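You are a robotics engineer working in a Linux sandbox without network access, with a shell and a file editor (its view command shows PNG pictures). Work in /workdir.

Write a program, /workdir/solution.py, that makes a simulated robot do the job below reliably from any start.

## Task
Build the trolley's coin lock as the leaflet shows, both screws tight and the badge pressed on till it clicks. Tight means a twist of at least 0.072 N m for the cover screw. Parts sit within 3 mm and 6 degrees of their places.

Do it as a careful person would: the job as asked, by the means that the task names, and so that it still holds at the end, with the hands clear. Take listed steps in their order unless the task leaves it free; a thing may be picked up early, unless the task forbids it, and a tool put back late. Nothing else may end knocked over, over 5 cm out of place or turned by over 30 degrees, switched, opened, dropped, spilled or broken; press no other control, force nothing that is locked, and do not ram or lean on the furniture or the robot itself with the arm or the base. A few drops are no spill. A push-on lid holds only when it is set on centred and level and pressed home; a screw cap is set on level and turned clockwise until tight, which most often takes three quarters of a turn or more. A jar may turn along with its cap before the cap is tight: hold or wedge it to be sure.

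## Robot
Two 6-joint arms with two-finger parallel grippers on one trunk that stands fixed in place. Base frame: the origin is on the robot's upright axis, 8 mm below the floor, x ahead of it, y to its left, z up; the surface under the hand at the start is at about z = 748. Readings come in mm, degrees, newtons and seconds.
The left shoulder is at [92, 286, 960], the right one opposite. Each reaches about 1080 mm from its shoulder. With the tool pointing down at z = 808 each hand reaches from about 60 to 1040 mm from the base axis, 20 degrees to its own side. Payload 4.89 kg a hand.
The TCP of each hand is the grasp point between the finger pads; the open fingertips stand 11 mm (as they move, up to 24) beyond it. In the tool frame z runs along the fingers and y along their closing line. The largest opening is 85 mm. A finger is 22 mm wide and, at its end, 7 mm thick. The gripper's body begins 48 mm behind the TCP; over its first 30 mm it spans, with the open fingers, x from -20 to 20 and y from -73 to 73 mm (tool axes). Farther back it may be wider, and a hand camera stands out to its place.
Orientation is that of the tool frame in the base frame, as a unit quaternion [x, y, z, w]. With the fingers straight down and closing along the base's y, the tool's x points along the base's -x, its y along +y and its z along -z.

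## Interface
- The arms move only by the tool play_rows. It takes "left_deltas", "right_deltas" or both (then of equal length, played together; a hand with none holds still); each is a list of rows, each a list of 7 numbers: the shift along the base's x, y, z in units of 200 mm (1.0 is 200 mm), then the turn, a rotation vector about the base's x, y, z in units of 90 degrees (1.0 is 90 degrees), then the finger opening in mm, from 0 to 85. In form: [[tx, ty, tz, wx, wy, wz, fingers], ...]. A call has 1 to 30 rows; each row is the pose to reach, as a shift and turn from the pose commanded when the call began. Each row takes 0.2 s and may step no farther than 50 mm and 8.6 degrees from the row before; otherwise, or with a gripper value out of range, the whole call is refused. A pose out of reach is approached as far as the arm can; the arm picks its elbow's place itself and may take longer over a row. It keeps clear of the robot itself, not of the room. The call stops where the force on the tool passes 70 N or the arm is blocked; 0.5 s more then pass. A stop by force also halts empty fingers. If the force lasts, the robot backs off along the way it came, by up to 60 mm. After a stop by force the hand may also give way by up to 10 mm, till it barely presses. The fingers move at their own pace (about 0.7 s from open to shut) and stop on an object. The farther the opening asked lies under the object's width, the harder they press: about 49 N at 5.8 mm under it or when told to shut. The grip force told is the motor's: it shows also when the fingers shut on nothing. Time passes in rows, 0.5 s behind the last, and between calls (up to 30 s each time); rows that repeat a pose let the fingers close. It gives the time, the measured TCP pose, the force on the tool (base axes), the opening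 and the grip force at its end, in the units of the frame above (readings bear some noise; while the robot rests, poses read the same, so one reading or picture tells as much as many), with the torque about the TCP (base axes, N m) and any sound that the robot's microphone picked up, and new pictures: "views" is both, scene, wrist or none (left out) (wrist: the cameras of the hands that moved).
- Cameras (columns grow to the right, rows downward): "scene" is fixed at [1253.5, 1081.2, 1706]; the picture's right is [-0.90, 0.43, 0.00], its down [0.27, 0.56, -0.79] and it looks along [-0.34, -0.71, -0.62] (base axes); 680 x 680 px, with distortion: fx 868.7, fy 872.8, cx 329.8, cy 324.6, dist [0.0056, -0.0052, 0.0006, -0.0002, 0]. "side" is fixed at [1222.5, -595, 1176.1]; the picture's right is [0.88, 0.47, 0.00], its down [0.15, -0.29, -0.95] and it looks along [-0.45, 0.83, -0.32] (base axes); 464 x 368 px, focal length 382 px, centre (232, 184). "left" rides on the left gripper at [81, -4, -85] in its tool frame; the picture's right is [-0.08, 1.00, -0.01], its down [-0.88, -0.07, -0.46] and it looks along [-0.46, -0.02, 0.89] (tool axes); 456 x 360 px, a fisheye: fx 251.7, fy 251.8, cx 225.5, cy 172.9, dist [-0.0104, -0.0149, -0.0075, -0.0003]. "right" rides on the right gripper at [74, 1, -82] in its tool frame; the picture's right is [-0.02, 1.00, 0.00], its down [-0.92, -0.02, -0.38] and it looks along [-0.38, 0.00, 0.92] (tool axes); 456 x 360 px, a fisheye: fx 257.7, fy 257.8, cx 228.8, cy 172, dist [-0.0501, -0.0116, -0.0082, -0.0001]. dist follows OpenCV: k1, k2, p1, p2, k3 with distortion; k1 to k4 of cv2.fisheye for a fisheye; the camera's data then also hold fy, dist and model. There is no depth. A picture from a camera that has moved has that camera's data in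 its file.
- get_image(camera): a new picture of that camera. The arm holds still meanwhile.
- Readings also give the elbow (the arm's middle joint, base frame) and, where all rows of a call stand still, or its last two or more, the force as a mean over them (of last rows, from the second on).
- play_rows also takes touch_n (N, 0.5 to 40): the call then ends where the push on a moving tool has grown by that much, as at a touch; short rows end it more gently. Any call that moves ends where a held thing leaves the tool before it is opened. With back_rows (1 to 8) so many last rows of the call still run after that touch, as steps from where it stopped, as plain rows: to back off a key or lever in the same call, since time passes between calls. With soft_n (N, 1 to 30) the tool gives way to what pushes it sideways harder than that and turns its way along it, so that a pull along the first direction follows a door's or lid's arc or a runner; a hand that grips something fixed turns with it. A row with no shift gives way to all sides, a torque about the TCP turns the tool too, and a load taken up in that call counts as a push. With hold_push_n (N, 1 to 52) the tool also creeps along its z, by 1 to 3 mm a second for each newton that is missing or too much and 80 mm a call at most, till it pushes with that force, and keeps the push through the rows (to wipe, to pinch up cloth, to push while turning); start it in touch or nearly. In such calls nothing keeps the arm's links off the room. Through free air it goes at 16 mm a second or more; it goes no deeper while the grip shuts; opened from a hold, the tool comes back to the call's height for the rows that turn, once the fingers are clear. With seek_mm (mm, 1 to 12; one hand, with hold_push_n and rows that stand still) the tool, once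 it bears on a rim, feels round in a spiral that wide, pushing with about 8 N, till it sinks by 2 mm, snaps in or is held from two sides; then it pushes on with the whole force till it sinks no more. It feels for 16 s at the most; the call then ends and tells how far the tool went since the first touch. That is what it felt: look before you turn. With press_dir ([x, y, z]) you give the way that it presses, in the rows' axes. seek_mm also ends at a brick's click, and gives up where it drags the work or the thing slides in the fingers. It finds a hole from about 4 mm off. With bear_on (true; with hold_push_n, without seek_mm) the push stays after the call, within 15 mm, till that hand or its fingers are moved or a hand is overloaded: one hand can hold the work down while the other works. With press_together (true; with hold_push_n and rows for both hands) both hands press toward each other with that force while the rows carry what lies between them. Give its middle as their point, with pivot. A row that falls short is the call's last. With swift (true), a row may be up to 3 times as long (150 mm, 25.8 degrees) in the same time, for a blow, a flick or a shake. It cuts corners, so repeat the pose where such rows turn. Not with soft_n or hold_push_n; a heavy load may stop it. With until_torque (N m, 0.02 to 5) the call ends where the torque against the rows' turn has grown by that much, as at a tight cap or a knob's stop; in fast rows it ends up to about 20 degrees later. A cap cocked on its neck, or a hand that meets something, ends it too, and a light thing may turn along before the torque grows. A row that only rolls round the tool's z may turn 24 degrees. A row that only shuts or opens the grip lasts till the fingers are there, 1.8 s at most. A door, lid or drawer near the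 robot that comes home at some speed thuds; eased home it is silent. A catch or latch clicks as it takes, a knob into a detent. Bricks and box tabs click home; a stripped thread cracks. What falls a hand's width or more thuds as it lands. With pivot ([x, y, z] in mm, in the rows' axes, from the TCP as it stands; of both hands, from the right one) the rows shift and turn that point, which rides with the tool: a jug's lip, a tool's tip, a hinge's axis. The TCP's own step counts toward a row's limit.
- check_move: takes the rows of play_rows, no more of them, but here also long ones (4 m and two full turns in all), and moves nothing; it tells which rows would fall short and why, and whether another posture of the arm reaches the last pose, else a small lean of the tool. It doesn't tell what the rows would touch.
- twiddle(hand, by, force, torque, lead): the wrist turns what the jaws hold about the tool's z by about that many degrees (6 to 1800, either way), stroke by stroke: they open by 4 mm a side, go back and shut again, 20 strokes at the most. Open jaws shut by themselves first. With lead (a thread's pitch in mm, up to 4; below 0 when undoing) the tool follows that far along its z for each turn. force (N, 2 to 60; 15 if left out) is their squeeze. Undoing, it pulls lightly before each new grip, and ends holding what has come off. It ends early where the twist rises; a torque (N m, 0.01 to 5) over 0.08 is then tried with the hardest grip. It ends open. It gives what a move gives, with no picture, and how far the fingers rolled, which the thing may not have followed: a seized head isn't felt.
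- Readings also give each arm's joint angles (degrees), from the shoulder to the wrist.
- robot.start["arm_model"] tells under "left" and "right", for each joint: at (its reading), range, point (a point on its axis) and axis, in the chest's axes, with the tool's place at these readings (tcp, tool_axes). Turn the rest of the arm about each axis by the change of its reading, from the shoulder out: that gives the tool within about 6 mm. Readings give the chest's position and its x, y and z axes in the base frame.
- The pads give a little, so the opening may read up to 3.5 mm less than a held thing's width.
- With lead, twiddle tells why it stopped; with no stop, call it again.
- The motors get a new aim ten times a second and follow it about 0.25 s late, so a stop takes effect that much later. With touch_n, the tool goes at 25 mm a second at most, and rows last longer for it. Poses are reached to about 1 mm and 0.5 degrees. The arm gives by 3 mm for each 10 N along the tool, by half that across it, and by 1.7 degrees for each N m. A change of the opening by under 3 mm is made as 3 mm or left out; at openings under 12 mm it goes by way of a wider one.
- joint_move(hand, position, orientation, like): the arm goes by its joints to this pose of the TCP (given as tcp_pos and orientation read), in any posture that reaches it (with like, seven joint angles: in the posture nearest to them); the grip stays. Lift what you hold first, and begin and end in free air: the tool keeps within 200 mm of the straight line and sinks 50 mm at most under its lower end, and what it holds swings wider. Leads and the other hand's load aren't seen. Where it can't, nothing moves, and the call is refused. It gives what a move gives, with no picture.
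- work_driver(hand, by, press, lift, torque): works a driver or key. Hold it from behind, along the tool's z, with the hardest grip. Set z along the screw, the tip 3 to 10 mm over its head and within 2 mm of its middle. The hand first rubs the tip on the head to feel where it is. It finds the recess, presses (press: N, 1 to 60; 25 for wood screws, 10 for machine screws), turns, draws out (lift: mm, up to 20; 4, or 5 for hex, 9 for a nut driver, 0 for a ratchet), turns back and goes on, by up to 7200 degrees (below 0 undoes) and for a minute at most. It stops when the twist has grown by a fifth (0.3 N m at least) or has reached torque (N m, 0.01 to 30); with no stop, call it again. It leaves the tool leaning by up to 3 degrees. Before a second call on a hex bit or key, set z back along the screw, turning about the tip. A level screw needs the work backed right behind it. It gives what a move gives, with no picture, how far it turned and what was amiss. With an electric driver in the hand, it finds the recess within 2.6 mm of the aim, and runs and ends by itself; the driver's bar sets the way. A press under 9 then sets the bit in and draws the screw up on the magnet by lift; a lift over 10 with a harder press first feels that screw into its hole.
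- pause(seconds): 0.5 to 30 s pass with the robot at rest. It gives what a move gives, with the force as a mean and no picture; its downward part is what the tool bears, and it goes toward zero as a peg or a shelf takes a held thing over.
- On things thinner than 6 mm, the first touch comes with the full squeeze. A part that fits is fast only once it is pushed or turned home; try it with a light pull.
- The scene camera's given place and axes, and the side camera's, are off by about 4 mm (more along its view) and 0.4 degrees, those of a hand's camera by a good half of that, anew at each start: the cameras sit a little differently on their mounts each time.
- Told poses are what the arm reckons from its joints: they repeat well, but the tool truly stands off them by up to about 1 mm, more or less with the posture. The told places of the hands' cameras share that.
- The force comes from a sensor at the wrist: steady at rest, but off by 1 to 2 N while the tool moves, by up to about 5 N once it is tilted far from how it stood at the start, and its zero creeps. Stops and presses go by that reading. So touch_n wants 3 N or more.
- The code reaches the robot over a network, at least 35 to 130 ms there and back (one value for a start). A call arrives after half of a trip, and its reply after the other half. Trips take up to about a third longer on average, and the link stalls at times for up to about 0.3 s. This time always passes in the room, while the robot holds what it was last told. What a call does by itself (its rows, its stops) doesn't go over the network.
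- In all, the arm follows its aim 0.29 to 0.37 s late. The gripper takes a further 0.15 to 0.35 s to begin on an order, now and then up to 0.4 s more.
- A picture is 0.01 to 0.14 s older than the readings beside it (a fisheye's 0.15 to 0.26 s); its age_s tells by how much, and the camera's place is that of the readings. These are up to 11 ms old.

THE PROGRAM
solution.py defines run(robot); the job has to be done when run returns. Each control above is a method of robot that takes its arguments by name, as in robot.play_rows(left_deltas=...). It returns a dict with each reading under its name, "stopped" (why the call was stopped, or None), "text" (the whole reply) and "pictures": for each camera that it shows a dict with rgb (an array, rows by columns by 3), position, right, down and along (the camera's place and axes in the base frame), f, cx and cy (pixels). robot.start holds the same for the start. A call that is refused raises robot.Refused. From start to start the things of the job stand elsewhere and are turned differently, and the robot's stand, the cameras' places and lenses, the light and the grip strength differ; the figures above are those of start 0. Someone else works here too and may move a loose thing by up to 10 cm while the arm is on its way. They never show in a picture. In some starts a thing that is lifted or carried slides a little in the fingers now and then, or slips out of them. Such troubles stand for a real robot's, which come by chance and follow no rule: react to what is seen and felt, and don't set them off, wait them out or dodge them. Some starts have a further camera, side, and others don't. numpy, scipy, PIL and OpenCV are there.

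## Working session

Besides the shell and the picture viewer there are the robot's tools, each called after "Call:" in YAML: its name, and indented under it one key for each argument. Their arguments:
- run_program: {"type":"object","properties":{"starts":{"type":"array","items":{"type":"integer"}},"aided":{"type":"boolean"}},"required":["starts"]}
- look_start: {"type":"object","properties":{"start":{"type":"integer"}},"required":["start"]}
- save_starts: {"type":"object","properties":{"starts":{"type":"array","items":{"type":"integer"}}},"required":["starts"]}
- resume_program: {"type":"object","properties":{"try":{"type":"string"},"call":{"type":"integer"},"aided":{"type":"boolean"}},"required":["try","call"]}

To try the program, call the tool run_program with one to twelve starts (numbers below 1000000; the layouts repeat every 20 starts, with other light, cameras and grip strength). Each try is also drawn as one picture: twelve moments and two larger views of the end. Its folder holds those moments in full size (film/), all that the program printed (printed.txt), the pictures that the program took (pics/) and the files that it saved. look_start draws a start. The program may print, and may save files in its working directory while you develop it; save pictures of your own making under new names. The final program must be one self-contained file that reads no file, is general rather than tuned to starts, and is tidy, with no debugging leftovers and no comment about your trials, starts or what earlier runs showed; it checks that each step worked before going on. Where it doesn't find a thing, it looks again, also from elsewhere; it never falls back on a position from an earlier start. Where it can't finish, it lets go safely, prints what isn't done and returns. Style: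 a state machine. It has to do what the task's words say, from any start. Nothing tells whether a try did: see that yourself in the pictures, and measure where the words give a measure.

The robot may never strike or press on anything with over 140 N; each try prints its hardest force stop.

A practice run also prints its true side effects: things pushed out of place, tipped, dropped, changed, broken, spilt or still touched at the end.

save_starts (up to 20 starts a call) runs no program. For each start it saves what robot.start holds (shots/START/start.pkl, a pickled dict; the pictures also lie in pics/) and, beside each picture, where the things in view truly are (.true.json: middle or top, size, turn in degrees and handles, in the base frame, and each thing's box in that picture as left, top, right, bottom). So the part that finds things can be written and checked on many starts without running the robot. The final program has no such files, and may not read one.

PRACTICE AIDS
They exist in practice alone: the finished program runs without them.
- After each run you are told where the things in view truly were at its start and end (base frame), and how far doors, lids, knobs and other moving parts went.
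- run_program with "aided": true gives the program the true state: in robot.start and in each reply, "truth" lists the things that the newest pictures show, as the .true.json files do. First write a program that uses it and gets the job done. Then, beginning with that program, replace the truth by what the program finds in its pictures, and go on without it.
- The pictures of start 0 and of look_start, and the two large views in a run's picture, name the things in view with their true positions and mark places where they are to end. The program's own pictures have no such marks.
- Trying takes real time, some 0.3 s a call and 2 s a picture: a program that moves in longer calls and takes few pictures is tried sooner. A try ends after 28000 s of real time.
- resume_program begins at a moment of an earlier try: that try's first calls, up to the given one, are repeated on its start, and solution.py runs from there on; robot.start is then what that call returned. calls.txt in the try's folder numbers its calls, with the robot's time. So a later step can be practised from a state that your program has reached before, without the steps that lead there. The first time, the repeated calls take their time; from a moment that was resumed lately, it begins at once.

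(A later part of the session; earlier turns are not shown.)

```bash
cd /workdir && cat src/i_grasps.py src/j_bench.py
```

```text
# ---------------------------------------------------------------------------
# Choosing an arm and a grasp
# ---------------------------------------------------------------------------

HOVER = 42.0
PICK_PLAY = 12.0
RELEASE_PLAY = 5.0
LEAST_OPENING = 13.0
DRIVER_LIFT = 80.0
DRIVER_HOVER = 18.0
WIDE_LEANS = range(-66, 67, 6)


@dataclass(eq=False)
class Way:
    """A way to take a part from start to goal, which may be its seat. grasp is the tool's pose in the part's frame."""

    cost: float
    arm: Arm
    hold: Hold
    grasp: np.ndarray
    opening: float
    start: np.ndarray = None
    goal: np.ndarray = None
    seats: bool = False


def strains(arm, tools, opening, crates, hover=HOVER):
    """How awkward it is to work at each tool pose and to hover over it; infinite where it can't be done."""
    tools = np.asarray(tools).reshape(-1, 4, 4)
    balls = arm.balls(max(opening, LEAST_OPENING))
    costs = 0.7 * np.maximum(0, 20 - arm.linkage.solve(tools)[0])
    for rise in (0, hover, hover / 3):
        open_yet = np.flatnonzero(costs < np.inf)
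        costs[open_yet[clearances(arm.linkage, shift(z=rise) @ tools[open_yet], balls, crates) < 0.4]] = np.inf
    open_yet = costs < np.inf
    costs[open_yet] += np.maximum(0, 12 - clearances(arm.linkage, tools[open_yet], balls[balls[:, 3] > 5], crates))
    return costs


def best_first(ways):
    return sorted((way for way in ways if way.cost < np.inf), key=lambda way: way.cost)


def placings(arms, holds, rest, leans, goals, crates):
    """For each grasp of a part that lies in some rest, the best of some goals (poses with costs) to hold it at."""
    ways, (poses, extras) = [], map(np.array, zip(*goals))
    for arm, hold, flip, lean in itertools.product(arms, holds, (0, 180), leans):
        grasp = hold.grasp(flip, lean, rest)
        lean_at_goal = norm(lean_of(poses[0] @ grasp))
        if hold.suits(rest, lean) and hold.suits(poses[0], 0) and lean_at_goal < max(leans) + 1:
            costs = extras + strains(arm, poses @ grasp, hold.width + RELEASE_PLAY, crates)
            cost = costs.min() + hold.cost + lean_at_goal
            ways.append(Way(cost, arm, hold, grasp, hold.width + PICK_PLAY, goal=poses[costs.argmin()]))
    return best_first(ways)


def pickings(ways, starts, crates):
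    """Those of the ways that can take the part up, for each pose in starts."""
    found, groups = [], {}
    for way in ways:
        groups.setdefault((way.arm, way.opening), []).append(way)
    for (arm, opening), group in groups.items():
        pairs = list(itertools.product(group, starts))
        costs = strains(arm, [start @ way.grasp for way, start in pairs], opening, crates)
        found += [replace(way, cost=way.cost + cost, start=start) for (way, start), cost in zip(pairs, costs)]
    return best_first(found)


class Planner:
    """Finds ways to bring one part to its seat, if need be by way of other spots of the table."""

    def __init__(self, arms, bench, part):
        self.arms, self.bench, self.part, self.kind = arms, bench, part, part.kind
        self.pose, self.rest, self.crates = part.levelled, part.rest, bench.obstacles(part)
        self.starts = [self.pose] if part.tipped else [self.pose @ turn(z=angle) for angle in part.kind.turns]

    def effort(self, seat):
        """The cost of seating the part straight from where it is."""
        ways = pickings(self.seatings(seat), self.starts, self.crates)
        return (ways[0].cost if ways else 1000) + 1000 * (not self.part.known)

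    def best_way(self, seat, bearable):
        """The next thing to do with the part, as far from the leaflet as can be; or None."""
        for self.bench.closer in (0, 4, 8, 12):
            self.crates = self.bench.obstacles(self.part)
            way = self.next_way(seat, bearable)
            if way:
                return way
        return None

    def next_way(self, seat, bearable):
        """A way to seat the part or to set it upright, or to shift it first where the cost of that isn't bearable."""
        if not self.part.tipped:
            ways = self.seatings(seat)
        else:
            ways, bearable = self.droppings(seat) if self.kind is COVER_SCREW else self.rightings(), bearable + 90
        direct = next(iter(pickings(ways, self.starts, self.crates)), None)
        if ways and (direct is None or direct.cost > bearable):
            return self.shifting(ways) or direct
        return direct

    def seatings(self, seat):
        goals = [(seat @ turn(z=angle), 0) for angle in self.kind.turns]
        ways = placings(self.arms, self.kind.holds, self.rest, range(-15, 16, 3), goals, self.crates)
        return [replace(way, seats=True) for way in ways]

    def droppings(self, seat):
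        """The ways to bring a lying screw into its hole, as deep as the fingers allow."""
        goals = [(seat @ level(0, 0, z, angle), 3 * z) for z in range(0, 17, 4) for angle in range(0, 360, 15)]
        ways = placings(self.arms, self.kind.holds, self.rest, WIDE_LEANS, goals, self.crates)
        return [replace(way, seats=True) for way in ways]

    def rightings(self):
        """The ways to roll a part on toward standing upright."""
        for rest in self.kind.rests:
            if tilt_of(rest) < tilt_of(self.rest) - 45 and tilt_of(rest @ inverse(self.rest)) < 110:
                pose = shift(*(self.part.middle - carry(rest, self.kind.shape.middle))[:2], self.bench.table) @ rest
                goals = self.free_spots(pose, around(50, 100, 160), range(0, 360, 45))
                holds = self.kind.other_holds or self.kind.holds
                ways = goals and placings(self.arms, holds, self.rest, WIDE_LEANS, goals, self.crates)
                if ways:
                    return ways
        return []

    def free_spots(self, pose, offsets, angles):
        """Poses on the table to which the part may be shifted and turned, with their costs."""
        sink = self.bench.table - carry(pose, self.kind.shape.corners)[:, 2].min()
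        moves = [(x, y, sink, 0, 0, angle) for x, y in offsets for angle in angles]
        goals = [(nudged(pose, move, self.kind.shape.middle), 0.06 * norm(move)) for move in moves]
        return list(itertools.compress(goals, self.bench.are_free(self.part, [goal for goal, _ in goals])))

    def liftings(self):
        """All ways to take the part up, also leant far, or askew so that the closing fingers turn it."""
        found = []
        for hold, skew in itertools.product(self.kind.holds + self.kind.other_holds, range(-42, 43, 6)):
            slant = math.radians(abs(skew))
            opening = hold.width / math.cos(slant) + 2.5 * PAD_HALF_WIDTH * math.tan(slant) + PICK_PLAY
            if opening <= WIDEST:
                cost = hold.cost + 2 * hold.tips + abs(skew) + 0.03 * skew**2
                ways = [Way(cost + abs(lean), arm, hold, hold.grasp(flip, lean, self.rest), opening)
                        for arm in self.arms for flip in (0, 180) for lean in WIDE_LEANS if hold.suits(self.rest, lean)]
                found += pickings(ways, [nudged(self.pose, (0, 0, 0, 0, 0, skew), hold.point)], self.crates)
        return best_first(found)

    def set_downs(self, way):
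        """The ways to put the part, once it is taken in some way, down on the table."""
        goals = self.free_spots(way.start, around(35, 65, 100, 140, 190, 250), (0, 20, -20, 45, -45, 90, -90, 180))
        costs = strains(way.arm, [goal @ way.grasp for goal, _ in goals], way.opening, self.crates)
        return best_first(replace(way, cost=way.cost + cost + strain, goal=goal, seats=False)
                          for (goal, cost), strain in zip(goals, costs))

    def shifting(self, next_ways):
        """A way to move the part to a spot from which one of the next ways is easier, or None."""
        groups, found = {}, []
        for way in next_ways:
            groups.setdefault((way.arm, *np.round(way.grasp[:3, 1])), []).append(way)
        favourites = [way for ways in groups.values() for way in ways[:3]]
        for lifting in self.liftings()[:8]:
            ways = self.set_downs(lifting)
            onward = {id(way.start): way.cost for way in reversed(pickings(favourites, [way.goal for way in ways], self.crates))}
            for way in ways:
                way.cost += onward.get(id(way.goal), 150 + 0.3 * norm((way.goal - self.bench.housing)[:3, 3]))
            found += ways
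            if onward:
                break
        return min(found, key=lambda way: way.cost, default=None)


def driver_over(arm, grasp, point, crates):
    """The strain and the pose for holding the screwdriver with its tip at a point, as upright as the arm can."""
    x, y = unit(point[:2] - arm.linkage.base[:2])
    choices = list(itertools.product(range(-90, 91, 10), range(9)))
    poses = np.array([shift(*point) @ turn(lean * y, -lean * x) @ turn(z=yaw) for yaw, lean in choices])
    costs = strains(arm, poses @ grasp, SCREWDRIVER.holds[0].width, crates, DRIVER_HOVER) + np.abs(choices) @ [0.03, 6]
    return costs.min(), poses[costs.argmin()]


def driver_pickings(arms, pose, heads, crates):
    """The ways to take the screwdriver from its block so that it can be set on all the screws' heads."""
    ways, hold = [], SCREWDRIVER.holds[0]
    for arm, flip in itertools.product(arms, (0, 180)):
        way = Way(0, arm, hold, hold.grasp(flip, 0), hold.width + 2 * PICK_PLAY, pose)
        way.cost += strains(arm, pose @ way.grasp, way.opening, crates, DRIVER_LIFT)[0]
        way.cost += max(driver_over(arm, way.grasp, head, crates)[0] for head in heads) + flip / 20
        ways.append(way)
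    return best_first(ways)
# ---------------------------------------------------------------------------
# What is known of the table and the things on it
# ---------------------------------------------------------------------------

CONVINCING, CLEAR, CERTAIN = 0.4, 0.5, 0.7
SEAT_TOLERANCE = (2.6, 4.5)
FACING = (-45, 45)
LEVEL = (3, 3, 3, 0.01, 0.01, 3)
FALLEN = (3, 3, 0.3, 1, 1, 5)
PERCHED = (3, 3, 4, 8, 8, 5)
WORK_AREA = (330, 480)


@dataclass(eq=False)
class Part:
    """pose is where the part was last seen, and seat its place in the housing once it is built in."""

    kind: Kind
    pose: np.ndarray
    known: bool = False
    seat: np.ndarray = None

    @property
    def middle(self):
        return carry(self.pose, self.kind.shape.middle)

    @property
    def rest(self):
        return min(self.kind.rests, key=lambda rest: tilt_of(self.pose @ inverse(rest)))

    @property
    def tipped(self):
        return tilt_of(self.rest) > 0

    @property
    def levelled(self):
        """The pose without a slant that the part may have, kept in place where it is held."""
        return upright(self.pose @ inverse(self.rest), carry(self.rest, self.kind.holds[0].point)) @ self.rest

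    @property
    def yaw_spread(self):
        return 0.001 if self.kind.turns == ANY_WAY and not self.tipped else 5


def best_of(found, name):
    pose, merit = max(found, key=lambda entry: entry[1], default=(None, 0))
    if merit < CONVINCING:
        raise Trouble(f"the {name} wasn't found")
    return pose


def find_housing(views):
    sweep = Sweep(views, (780, 100), WORK_AREA, 2.5)
    return best_of([entry for z in (780, 795, 810, 825) for entry in sweep.find(HOUSING, shift(z=z), FACING, LEVEL, 2)],
                   "housing")


def find_driver(sweep, table):
    return best_of(sweep.find(DRIVER, shift(z=table + 6), FACING), "screwdriver")


def agreement(views, points):
    """How well the views agree on the pattern over a grid of points: near 1 where a printed face truly lies there."""
    seen = np.array([ndimage.binary_erosion(view.sees(points), iterations=3) for view in views])
    greys = np.array([tones(view.colours(points))[..., 2] for view in views])
    patterns = (ndimage.gaussian_filter(greys, (0, 1.5, 1.5)) - ndimage.gaussian_filter(greys, (0, 5, 5))) * seen
    own = (patterns**2).sum(0)
    return (patterns.sum(0) ** 2 - own).sum() / (((seen.sum(0) - 1) * own).sum() + 5)


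def find_leaflet(views, foot):
    """The leaflet's pose at the middle of its lower edge, and its width; foot is the table under the housing."""
    sweep, rest = Sweep(views, foot[:2, 3] - [200, 0], WORK_AREA, 4), shift(z=foot[2, 3] + 4) @ LEAFLET_SLOPE
    across = np.arange(-400, 400, 2.0)
    face = np.array([[(x, y, 0) for y in across] for x in range(-250, 0, 4)])
    boards = [fit(shape, guess, views, (6, 6, 0.5, 0.01, 0.01, 3))[0] for shape in map(leaflet_shape, range(370, 490, 12))
              for guess, _ in sweep.guesses(shape, rest, FACING, 2)]
    board = best_of([(pose, agreement(views, carry(pose, face[:, 120:280:2]))) for pose in boards], "leaflet")
    points = carry(board, face)
    paper, shown = 0, 0.1
    for view in views:
        seen, colours = view.sees(points), tones(view.colours(points))
        inner = colours[seen & (np.abs(across) < 130)]
        if len(inner) > 500:
            alike = norm((colours - np.median(inner, 0)) / [0.06, 0.08, 0.3]) < 1
            paper, shown = paper + (seen & alike).sum(0), shown + seen.sum(0)
    gain = np.cumsum(paper / shown - 0.3)
    last = np.argmax(gain - np.minimum.accumulate(gain))
    first = np.argmin(gain[:last + 1])
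    return board @ shift(y=(across[first] + across[last]) / 2), max(across[last] - across[first], 380)


class Bench:
    """The fixtures and the parts, as first found in some views from above.

    closer tells by how much the margin round the leaflet is cut, so that an arm can reach past it.
    """

    def __init__(self, housing, views):
        self.housing = fit(HOUSING, housing, views, LEVEL)[0]
        sweep = Sweep(views, housing[:2, 3], WORK_AREA, 2.5)
        self.strip = best_of(sweep.find(STRIP, shift(z=self.table), FACING), "strip with the screws")
        self.socket = find_driver(sweep, self.table)
        self.driver = Part(SCREWDRIVER, self.socket, True)
        board, width = find_leaflet(views, self.housing @ shift(z=-FLOOR_HEIGHT))
        block = level(*self.socket[:2, 3], self.table, yaw_of(housing))
        self.leaflet, self.closer = crate(board, (-0.72 * width, -width / 2 - 3, -9), (4, width / 2 + 3, 1)), 0
        self.furniture = [
            crate(board @ inverse(LEAFLET_SLOPE), (-0.46 * width, -width / 2, -4), (0, width / 2, 0)),
            crate(block, (-36, -54, 0), (36, 138, 70)), crate(block, (-17, 68, 0), (17, 102, 196)),
            crate(self.housing, (-20, -114, -60), (20, 114, -11)), *crates_for(STRIP, self.strip),
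            *[crate(self.housing, (-42, side * 81, -60), (42, side * 114, -54)) for side in SIDES]]
        self.parts = [Part(kind, self.strip @ shift(0, y, 3), True)
                      for kind, y in ((COVER_SCREW, 0), (COVER_SCREW, 45), (PAWL_BUFFER, 90), (PAWL_BUFFER, 135))]
        self.parts += [Part(kind, self.housing) for kind in (
            LOCK_COVER, COIN_DRAWER, COIN_BADGE, GUIDE_PLATE, CHAIN_ANCHOR, LOCKING_SLIDE, LOCK_PAWL, LOCK_PAWL)]
        self.search(views, housing[:2, 3], WORK_AREA)

    @property
    def table(self):
        return self.housing[2, 3] - FLOOR_HEIGHT

    def loose(self, kind=None):
        return [part for part in self.parts if part.seat is None and kind in (None, part.kind)]

    def seated(self, kind):
        return [part for part in self.parts if part.seat is not None and part.kind is kind]

    def part_crates(self, without=None, margin=0.0):
        return [box for part in [*self.parts, self.driver] if part.known and part is not without
                for box in crates_for(part.kind.shape, part.pose, margin)]

    def things(self, without=None):
        into, half = self.leaflet
        leaflet = into, half - np.multiply(self.closer, (1, 1, 0.3))
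        return [leaflet, *self.furniture, *crates_for(HOUSING, self.housing), *self.part_crates(without)]

    def obstacles(self, without=None, headroom=0.0):
        return self.things(without) + [crate(shift(z=self.table), (250, -1200, -100), (1500, 1200, headroom))]

    def measure_housing(self, views, blinds=()):
        """Fits the housing, or the cover on it, anew, so that it is known as the looking arm reckons places just now."""
        cover = next(iter(self.seated(LOCK_COVER)), None)
        pose, support = fit(COVER if cover else HOUSING, self.housing, views, (1, 1, 0.3, 0.01, 0.01, 0.2),
                            blinds=[*blinds, *self.part_crates(cover, margin=1)])
        if support > CLEAR:
            for part in self.parts:
                move = shift(*(pose - self.housing)[:3, 3]) if part.seat is None else pose @ inverse(self.housing)
                part.pose = move @ part.pose
            self.housing = pose

    def confirm(self, part, views):
        """Fits a part anew near where it was. Tells whether it is still there."""
        kind, blinds = part.kind, self.things(part)
        yaws = (0,) if 180 in kind.turns or kind.turns == ANY_WAY else (0, 180)
        guesses = [nudged(part.pose, (x, y, 0, 0, 0, yaw), kind.shape.middle) for x, y in around(2.5) for yaw in yaws]
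        pose, support = best_fit(kind.shape, guesses, views, (3, 3, 0.05, kind.sway, kind.sway, part.yaw_spread), blinds)
        part.known = support * (0.7 + 0.3 * likeness(kind.shape, pose, views, blinds)) > CONVINCING
        if part.known:
            part.pose = pose
        return part.known

    def sits(self, part, goal, views):
        """Fits a part that has been let go over its seat. Tells whether it is there and straight."""
        shape, blinds = part.kind.shape, self.things(part)
        pose, support = fit(shape, goal, views, (1, 1, 0.3, 0.3, 0.3, part.yaw_spread), blinds=blinds)
        if support < CERTAIN:
            moves = [(x, y, z, 0, 0, 0) for x, y in around(3) for z in (0, 4)]
            guesses = [nudged(goal, move) for move in moves + [(0, 0, 0, 0, 0, k * part.yaw_spread) for k in range(-5, 6)]]
            astray = best_fit(shape, guesses, views, (3, 3, 3, 6, 6, part.yaw_spread), blinds)
            if astray[1] > support + 0.12:
                pose, support = astray
        part.known = support > CONVINCING
        if part.known:
            part.pose = pose
        off = norm(part.middle - carry(goal, shape.middle)), norm(rotation_of(part.pose @ inverse(goal)))
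        return part.known and all(np.less(off, SEAT_TOLERANCE))

    def review(self, view):
        """Checks the loose parts that a view should show, and searches it for those that have gone."""
        for part in self.loose():
            if part.known and norm(part.middle - view.eye) < 330:
                if view.sees(carry(part.pose, part.kind.shape.core), self.things(part)).all():
                    if not self.confirm(part, [view]):
                        self.search([view], part.middle, 150)

    def search(self, views, middle, half):
        """Searches a patch of the table for all the parts whose places aren't known, lying as they did."""
        sweep = Sweep(views, middle, half, 1.5 if np.max(half) > 250 else 1.0, self.things())
        for part in self.loose():
            if not part.known:
                sweep.crates = self.things()
                for pose, merit in sweep.find(part.kind.shape, shift(z=self.table) @ part.rest)[:1]:
                    if merit > CONVINCING:
                        part.pose, part.known = pose, True

    def rummage(self, part, views, middle):
        """Poses with their merits at which a part may have come down near a spot: on any face, also on the housing."""
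        shape = part.kind.shape
        sweep = Sweep(views, middle, 150, 1.0, self.things())
        found = [(pose, merit * (1 - tilt_of(rest) / 1200)) for rest in part.kind.rests
                 for pose, merit in sweep.find(shape, shift(z=self.table) @ rest, spread=FALLEN, count=3)]
        if norm((middle - self.housing[:3, 3])[:2]) < 120:
            sweep = Sweep(views, self.housing[:2, 3], 90, 1.0)
            heights = (24,) if self.seated(LOCK_COVER) else (0, 10)
            others = self.part_crates(margin=-1)
            found += [(pose, 0.9 * merit * (1 - tilt_of(rest) / 1200)) for rest in part.kind.rests for z in heights
                      for pose, merit in sweep.find(shape, shift(z=self.housing[2, 3] + z) @ rest, spread=PERCHED, count=3)
                      if gaps_to(others, carry(pose, shape.core)[None], 0)[0] > 0]
        return found

    def are_free(self, part, poses):
        """For each pose, whether a part may be set down there."""
        points = np.array([carry(pose, part.kind.shape.points[::9]) for pose in poses])
        return (norm(points.mean(1) - self.housing[:3, 3]) < 300) & (gaps_to(self.things(part), points, 0) > 18)
```

```bash
cd /workdir && cat src/k_hands.py src/m_job.py
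```

```text
# ---------------------------------------------------------------------------
# The two arms at the bench: one works while the other waits aside
# ---------------------------------------------------------------------------

PARKING = (480, 430, 1150, 0, 0, 0)
SURVEY = [((560, 380, 1150, 0, 0, 0), 85), ((700, 330, 1110, 0, 0, 0), 50), ((700, 120, 1110, 0, 0, 0), 20),
          ((780, 60, 1110, 120, 0, -8), 85), ((800, 150, 1110, 135, 0, -20), 85), ((820, 330, 1110, 150, 0, -20), 85),
          (PARKING, 85)]
HEADROOM = 38.0
ON_THE_RIM = 2.5


def own_side(arm, stance):
    """The tool pose for a stance that is given for the left arm."""
    return tool_poses(np.multiply(stance, (1, arm.side, 1, arm.side, arm.side, 1)))[0]


class Hands:
    """arm is the working one; it holds the part load, taken in some way, at the pose in_hand in its tool's frame."""

    def __init__(self, robot):
        readings = dict(robot.start)
        self.arms = [Arm(robot, hand, readings) for hand in ("left", "right")]
        self.arm, self.bench = self.arms[0], None
        self.load = self.in_hand = self.way = self.taken_at = self.hover = None

    def survey(self, attempt):
        """Looks over the table with both hands, sets their cameras right, and finds the things."""
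        views, aside = {arm: [] for arm in self.arms}, shift(*-around(35, 60)[attempt])
        for arm in self.arms:
            arm.move(shift(z=max(0, PARKING[2] - arm.aim[2, 3])) @ arm.aim)
            arm.move(own_side(arm, PARKING))
        for arm in self.arms:
            for stance, arm.opening in SURVEY:
                arm.move(aside @ own_side(arm, stance))
                views[arm].append(arm.look())
            arm.correct(best_of([camera_shift(views[arm][:3])], "pair of finger pads"), views[arm])
        all_views = sum(views.values(), [])
        housing = find_housing(all_views)
        for arm in self.arms:
            arm.correct(arm.correction @ camera_turn(HOUSING, housing, views[arm]), views[arm])
        self.bench = Bench(housing, all_views)
        self.bench.measure_housing([self.look_at(housing[:3, 3])])

    def use(self, arm):
        if arm is not self.arm:
            self.park()
            self.arm = arm

    def park(self):
        self.go(own_side(self.arm, PARKING))

    def balls(self):
        """Balls that cover the working gripper and its load."""
        balls = [self.arm.balls()]
        if self.load:
            points = self.load.kind.shape.points
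            balls.append(np.insert(carry(self.in_hand, points[::1 + len(points) // 60]), 3, 2.0, 1))
        return np.concatenate(balls)

    def rise(self):
        """Goes straight back up to the height from which the tool last went down among the things."""
        height, self.hover = self.hover, None
        if height is not None:
            self.arm.move(shift(z=height - self.arm.aim[2, 3]) @ self.arm.aim, step=12)

    def go(self, pose):
        self.rise()
        route = find_route(self.arm.linkage, self.arm.aim, pose, self.balls(), self.bench.obstacles(headroom=HEADROOM))
        if route is None:
            raise Trouble(f"the {self.arm.hand} arm has no clear route")
        self.arm.follow(route)

    def hover_over(self, way, height=HOVER):
        """Goes over the start of a way with the fingers opened for it. Returns the view from there."""
        if way.opening < self.arm.opening:
            self.arm.grip(way.opening)
        self.go(shift(z=height) @ way.start @ way.grasp)
        if way.opening > self.arm.opening:
            self.arm.grip(way.opening)
        return self.arm.look()

    def viewpoint(self, target, distance=185.0, like=None):
        arm = self.arm
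        return find_viewpoint(arm.linkage, arm.mount[:3, 3], target, distance, arm.aim if like is None else like,
                              self.balls(), self.bench.obstacles(headroom=HEADROOM))

    def look_at(self, target, distance=185.0, like=None):
        pose = self.viewpoint(target, distance, like)
        if pose is None:
            raise Trouble(f"the {self.arm.hand} camera can't get near enough")
        self.go(pose)
        return self.arm.look()

    def look_around(self, spot):
        """Views of a spot from three sides, by the nearer arm."""
        self.use(min(self.arms, key=lambda arm: norm(arm.linkage.base - spot) - 100 * (arm is self.arm)))
        targets = [spot + [x, y, 0] for x, y in disc(0, 0, -120, 3)]
        return [self.look_at(target, 215) for target in targets if self.viewpoint(target, 215) is not None]

    def take(self, part, way):
        """Goes down from the hover over a part, grips it and lifts it."""
        arm, tool, self.hover = self.arm, way.start @ way.grasp, self.arm.aim[2, 3]
        arm.move(shift(z=self.hover - tool[2, 3] - 8) @ tool)
        if not arm.feel(shift(z=5) @ tool, 7, step=4):
            arm.feel(shift(z=-2 * part.tipped) @ tool, 5)
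        if arm.tool[2, 3] - tool[2, 3] > 3:
            raise Trouble(f"the fingers met something beside the {part.kind.name}")
        arm.grip(way.hold.width - way.hold.squeeze)
        if not -5 < arm.width - way.hold.width < 2.5 or arm.width < 1.2 or arm.reading("finger_force") < 5:
            arm.grip(way.opening)
            raise Trouble(f"the {part.kind.name} wasn't gripped")
        x, _, z = (inverse(tool) @ arm.tool)[:3, 3]
        self.way = replace(way, grasp=way.grasp @ shift(x, 0, z))
        self.load, self.in_hand, self.taken_at, part.known = part, inverse(self.way.grasp), arm.tool, False
        self.rise()

    def measure_load(self, view):
        """Finds how far the load has sunk or turned between the fingers."""
        kind, point = self.load.kind, self.way.hold.point
        frame = level(*view.tool[:3, 3], math.degrees(math.atan2(-view.tool[0, 1], view.tool[1, 1])))
        gripped = inverse(frame) @ view.tool @ inverse(self.way.grasp)
        swing = min(6, 150 / kind.shape.radius)
        moves = [(0, 0, -sink, 0, pitch, 0) for sink in (0, 2.5, 5) for pitch in (0, -swing, swing)]
        moves += [(0, 0, 0, side * kind.sway, 0, side * swing) for side in SIDES]
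        pose, support = best_fit(kind.shape, [nudged(gripped, move, point) for move in moves], [view.within(frame)],
                                 (0.15, 0.15, 2, max(0.3, kind.sway), swing / 3, swing / 3), pivot=point)
        if support > CONVINCING:
            change = np.r_[carry(pose, point) - carry(gripped, point), rotation_of(pose @ inverse(gripped))]
            self.in_hand = inverse(view.tool) @ frame @ nudged(gripped, change * (np.abs(change) > kind.blur), point)

    def bring(self, goal, height=HOVER):
        """Carries the load to a height over a goal, and looks how it hangs. Returns that view."""
        self.go(shift(z=height) @ goal @ self.way.grasp)
        self.hover = self.arm.aim[2, 3]
        view = self.arm.look()
        self.measure_load(view)
        return view

    def can_hold_at(self, goal):
        """Whether the load, as it hangs now, can be held at a goal."""
        tool, crates = goal @ inverse(self.in_hand), self.bench.obstacles()
        return (norm(rotation_of(self.in_hand @ self.way.grasp)) < 20
                and clearances(self.arm.linkage, tool, self.arm.balls(), crates)[0] > -4)

    def lower(self, tool, start):
        """Lowers the tool toward a pose from a height over it, till it touches. Returns how far it stays above."""
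        self.arm.move(shift(z=start) @ tool, step=12)
        self.arm.feel(shift(z=-2) @ tool)
        return self.arm.tool[2, 3] - tool[2, 3]

    def nest(self, goal):
        """Lowers the load into a pocket, feeling round for it where it lands on the rim."""
        kind = self.load.kind
        if self.lower(goal @ inverse(self.in_hand), kind.entry + 7) > ON_THE_RIM:
            felt = self.arm.rest(3, hold_push_n=10, seek_mm=3)
            if not felt and (self.arm.tool @ self.in_hand - goal)[2, 3] > ON_THE_RIM:
                raise Trouble(f"the {kind.name} didn't go in")

    def thread(self, goal, entry):
        """Lowers the load onto a pin or into a hole that begins at some height, trying anew a little aside till it goes."""
        tool = goal @ inverse(self.in_hand)
        for offset in around(1.4, 2.2, 3.6):
            height = self.lower(shift(*tool[:2, :2] @ offset) @ tool, entry + 7)
            if height < entry - 4:
                if height > ON_THE_RIM:
                    self.arm.feel(shift(z=-height) @ self.arm.aim)
                return
            self.arm.move(shift(z=4) @ self.arm.aim)
        raise Trouble(f"the {self.load.kind.name} didn't go in")

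    def release(self):
        part, arm = self.load, self.arm
        part.pose, part.known, self.load = arm.tool @ self.in_hand, True, None
        arm.grip(max(self.way.hold.width + RELEASE_PLAY, LEAST_OPENING) if part.kind is not SCREWDRIVER else self.way.opening)
        self.rise()

    def lose_load(self):
        """Notes that the load has slipped out where the tool is now."""
        if self.load:
            self.load.pose, self.load = self.arm.tool @ self.in_hand, None
# ---------------------------------------------------------------------------
# The job, as a state machine: each state does one thing and returns the next
# ---------------------------------------------------------------------------

MOST_TROUBLES = 7
MOST_PLANS = 14


class Hopeless(Exception):
    """The job can't be finished."""


def unmoved(before, part):
    """Whether a part is still about at the pose for which a way was planned."""
    change = part.pose @ inverse(before)
    return norm(carry(change, part.middle) - part.middle) < 4 and abs(yaw_of(change)) < 6


def followed(way, before, part):
    """The way, moved along with its part from the pose that it was planned for."""
    start, now = carry(before, way.hold.point), carry(part.pose, way.hold.point)
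    return replace(way, start=level(*now, yaw_of(part.pose @ inverse(before))) @ shift(*-start) @ way.start)


class Job:
    """steps are the parts still to seat, and slack the seats of the screws still to tighten."""

    def __init__(self, robot):
        self.robot, self.hands = robot, Hands(robot)
        self.steps = list(STEPS)
        self.slack = [seat for kind, seat in STEPS if kind is COVER_SCREW]
        self.clicked = False
        self.part = self.way = self.goal = None
        self.plans = self.shifts = self.tries = self.troubles = 0

    @property
    def bench(self):
        return self.hands.bench

    def run(self):
        state = self.survey
        while state:
            try:
                state = state()
            except (Trouble, Hopeless, ValueError, self.robot.Refused) as trouble:
                print(f"Trouble: {trouble}")
                self.troubles += 1
                if isinstance(trouble, Slipped):
                    self.hands.lose_load()
                state = self.give_up if isinstance(trouble, Hopeless) or self.troubles > MOST_TROUBLES else self.go_on

    def survey(self):
        self.hands.survey(self.troubles)
        return self.next_step

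    def next_step(self):
        self.part, self.plans, self.shifts, self.troubles = None, 0, 0, 0
        return self.go_on

    def go_on(self):
        """Takes the present step up from where it stands."""
        load = self.hands.load
        if self.bench is None:
            return self.survey
        if load is self.bench.driver:
            return self.drive if self.slack else self.stow_driver
        if load:
            return self.seat if self.way.seats else self.set_down
        if self.slack and len(self.bench.seated(COVER_SCREW)) == len(SIDES):
            return self.fetch_driver
        if self.steps:
            return self.plan
        return self.finish if self.clicked else self.press_badge

    def plan(self):
        """Picks the part for this step and a way to bring it on toward its seat."""
        (kind, seat), bench = self.steps[0], self.bench
        self.plans += 1
        if self.plans > MOST_PLANS:
            raise Hopeless(f"the {kind.name} couldn't be brought to its place")
        arms, goal = self.hands.arms, bench.housing @ seat
        self.part = self.part or min(bench.loose(kind), key=lambda part: Planner(arms, bench, part).effort(goal))
        if not self.part.known:
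            return self.seek_part
        self.way = Planner(arms, bench, self.part).best_way(goal, 25 + 10 * self.shifts)
        if self.way is None:
            self.part.known = False
            raise Trouble(f"there is no way to take the {kind.name}")
        return self.approach

    def seek_part(self):
        """Looks for a lost part, first where it last was and then ever farther off."""
        part, bench, found = self.part, self.bench, []
        spots = carry(bench.housing, [(x, y, 0) for x in (-10, 150) for y in range(-400, 401, 200)])
        for count, spot in enumerate([part.middle, *sorted(spots, key=lambda spot: norm(spot - part.middle))]):
            spot = np.r_[spot[:2], bench.table]
            found += bench.rummage(part, self.hands.look_around(spot), spot)
            if any(merit > max(CONVINCING, 0.6 - 0.05 * count) for _, merit in found):
                break
        part.pose, part.known = best_of(found, part.kind.name), True
        return self.plan

    def approach(self):
        """Looks at the part from above and from the hover, from where it is then taken."""
        hands, bench, part, way = self.hands, self.bench, self.part, self.way
        planned = part.pose
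        hands.use(way.arm)
        first = hands.look_at(part.middle, like=way.start @ way.grasp)
        bench.review(first)
        if not (part.known and unmoved(planned, part)):
            return self.plan
        second = hands.hover_over(followed(way, planned, part))
        if not (bench.confirm(part, [second]) and bench.confirm(part, [first, second]) and unmoved(planned, part)):
            return self.plan
        self.tries = 0
        hands.take(part, followed(way, planned, part))
        return self.go_on

    def set_down(self):
        hands = self.hands
        hands.bring(self.way.goal)
        hands.lower(self.way.goal @ hands.way.grasp, 14)
        hands.release()
        self.shifts += 1
        self.part.pose = shift(z=self.way.goal[2, 3] - self.part.levelled[2, 3]) @ self.part.levelled
        self.bench.review(hands.look_at(self.part.middle))
        return self.plan

    def seat(self):
        hands, bench, kind = self.hands, self.bench, self.part.kind
        in_housing = inverse(bench.housing) @ self.way.goal
        view = hands.bring(self.way.goal)
        bench.measure_housing([view], crates_for(kind.shape, view.tool @ hands.in_hand, 1))
        seat = self.steps[0][1]
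        self.goal = seat @ turn(z=15 * round(yaw_of(in_housing) / 15))
        short = 4 * round((in_housing - seat)[2, 3] / 4) if kind is COVER_SCREW else 0
        goal, hands.arm.sounds = shift(z=short) @ bench.housing @ self.goal, ""
        self.tries += 1
        if self.tries > 2 or not hands.can_hold_at(goal):
            return self.set_aside
        if kind.threaded:
            hands.thread(goal, kind.entry - short)
        else:
            hands.nest(goal)
        hands.release()
        return self.inspect

    def set_aside(self):
        """Finds a spot of the table for a part that has to be gripped anew."""
        ways = Planner(self.hands.arms, self.bench, self.part).set_downs(self.hands.way)
        if not ways:
            raise Hopeless(f"the {self.part.kind.name} can't be put down")
        self.way = ways[0]
        return self.set_down

    def inspect(self):
        """Checks that the part sits in its place; if it doesn't, it is taken again."""
        hands, bench, part = self.hands, self.bench, self.part
        part.pose = bench.housing @ self.goal
        views = [hands.arm.look(), hands.look_at(part.middle, 160)]
        bench.measure_housing(views)
        if not bench.sits(part, bench.housing @ self.goal, views):
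            raise Trouble(f"the {part.kind.name} doesn't sit in its place")
        part.seat = self.steps.pop(0)[1]
        if part.kind is LOCK_COVER:
            bench.housing = part.pose = upright(part.pose)
        return self.next_step

    def fetch_driver(self):
        hands, bench = self.hands, self.bench
        driver, planned = bench.driver, bench.driver.pose
        if not driver.known:
            raise Hopeless("the screwdriver is lost")
        heads = [carry(bench.housing @ seat, SCREW_HEAD) for seat in self.slack]
        way = next(iter(driver_pickings(hands.arms, driver.levelled, heads, bench.obstacles(driver))), None)
        if way is None:
            raise Hopeless("there is no way to bring the screwdriver to the screws")
        hands.use(way.arm)
        first = hands.look_at(carry(driver.pose, way.hold.point), 230 + 20 * self.troubles, like=way.start @ way.grasp)
        views = [first, hands.hover_over(way, DRIVER_LIFT)]
        if not bench.confirm(driver, views):
            driver.known = True
            driver.pose = find_driver(Sweep(views, planned[:2, 3], 200, 2), bench.table)
            raise Trouble("the screwdriver has been moved")
        hands.take(driver, followed(way, planned, driver))
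        hands.measure_load(hands.arm.look())
        bench.socket = upright(hands.taken_at @ hands.in_hand, (0, 0, SCREWDRIVER.entry))
        return self.next_step

    def drive(self):
        """Runs a screw in till the driver's clutch clicks."""
        hands, bench, arm = self.hands, self.bench, self.hands.arm
        head = carry(bench.housing @ self.slack[0], SCREW_HEAD)
        goal = driver_over(arm, hands.way.grasp, head, bench.obstacles())[1]
        view = hands.bring(goal, DRIVER_HOVER)
        bench.measure_housing([view], crates_for(DRIVER, view.tool @ hands.in_hand, 1))
        aside = arm.aim[:3, :2] @ around(2.5, 4)[self.troubles]
        tool = shift(*carry(bench.housing @ self.slack[0], SCREW_HEAD) - head + aside) @ goal @ inverse(hands.in_hand)
        arm.move(shift(z=12) @ tool, step=6)
        if arm.feel(shift(z=6) @ tool):
            arm.move(shift(z=5) @ arm.aim)
        arm.sounds = ""
        stopped = arm.call("work_driver", hand=arm.hand, by=7200, press=10, lift=4, torque=0.3)
        arm.aim = arm.tool
        depth = tool[2, 3] - arm.tool[2, 3]
        hands.rise()
        if "click" not in arm.sounds or not 1 < depth < 11:
            raise Trouble(f"the screw didn't come tight ({stopped})")
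        self.slack.pop(0)
        return self.next_step

    def stow_driver(self):
        hands = self.hands
        hands.bring(self.bench.socket, DRIVER_LIFT)
        hands.thread(self.bench.socket, SCREWDRIVER.entry)
        hands.release()
        return self.next_step

    def press_badge(self):
        """Presses on the badge with the shut fingers, ever harder, till it clicks."""
        hands, arm, badge = self.hands, self.hands.arm, self.bench.seated(COIN_BADGE)[0]
        hands.rise()
        arm.grip(0)
        top = carry(self.bench.housing @ badge.seat, [0, 0, BADGE.high[2] + fingertip(0)])
        tool = level(*top, arm.linkage.stance(arm.aim)[3]) @ DOWN
        hands.go(shift(z=HOVER) @ tool)
        hands.hover = arm.aim[2, 3]
        arm.move(shift(z=8) @ tool, step=12)
        arm.feel(shift(z=-5) @ tool)
        for force in (20, 35, 52, 52):
            arm.rest(8, hold_push_n=force)
            self.clicked = "snap" in arm.sounds or "click" in arm.sounds
            if self.clicked:
                return self.finish
        raise Trouble("the badge didn't click")

    def give_up(self):
        """Puts back what is held, and says what is left to do."""
        hands = self.hands
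        with contextlib.suppress(Trouble, ValueError, self.robot.Refused):
            if hands.load:
                spot = hands.taken_at @ hands.in_hand
                hands.bring(spot, DRIVER_LIFT if hands.load is self.bench.driver else HOVER)
                hands.lower(spot, hands.hover - hands.taken_at[2, 3])
                hands.release()
        undone = [f"seat the {kind.name}" for kind, _ in self.steps] + ["tighten a cover screw"] * len(self.slack)
        print("Not done:", ", ".join(undone + ["press the badge on"]))
        return self.finish

    def finish(self):
        """Takes the hand clear of the work."""
        with contextlib.suppress(Trouble, ValueError, self.robot.Refused):
            if self.bench:
                self.hands.park()


def run(robot):
    Job(robot).run()
```

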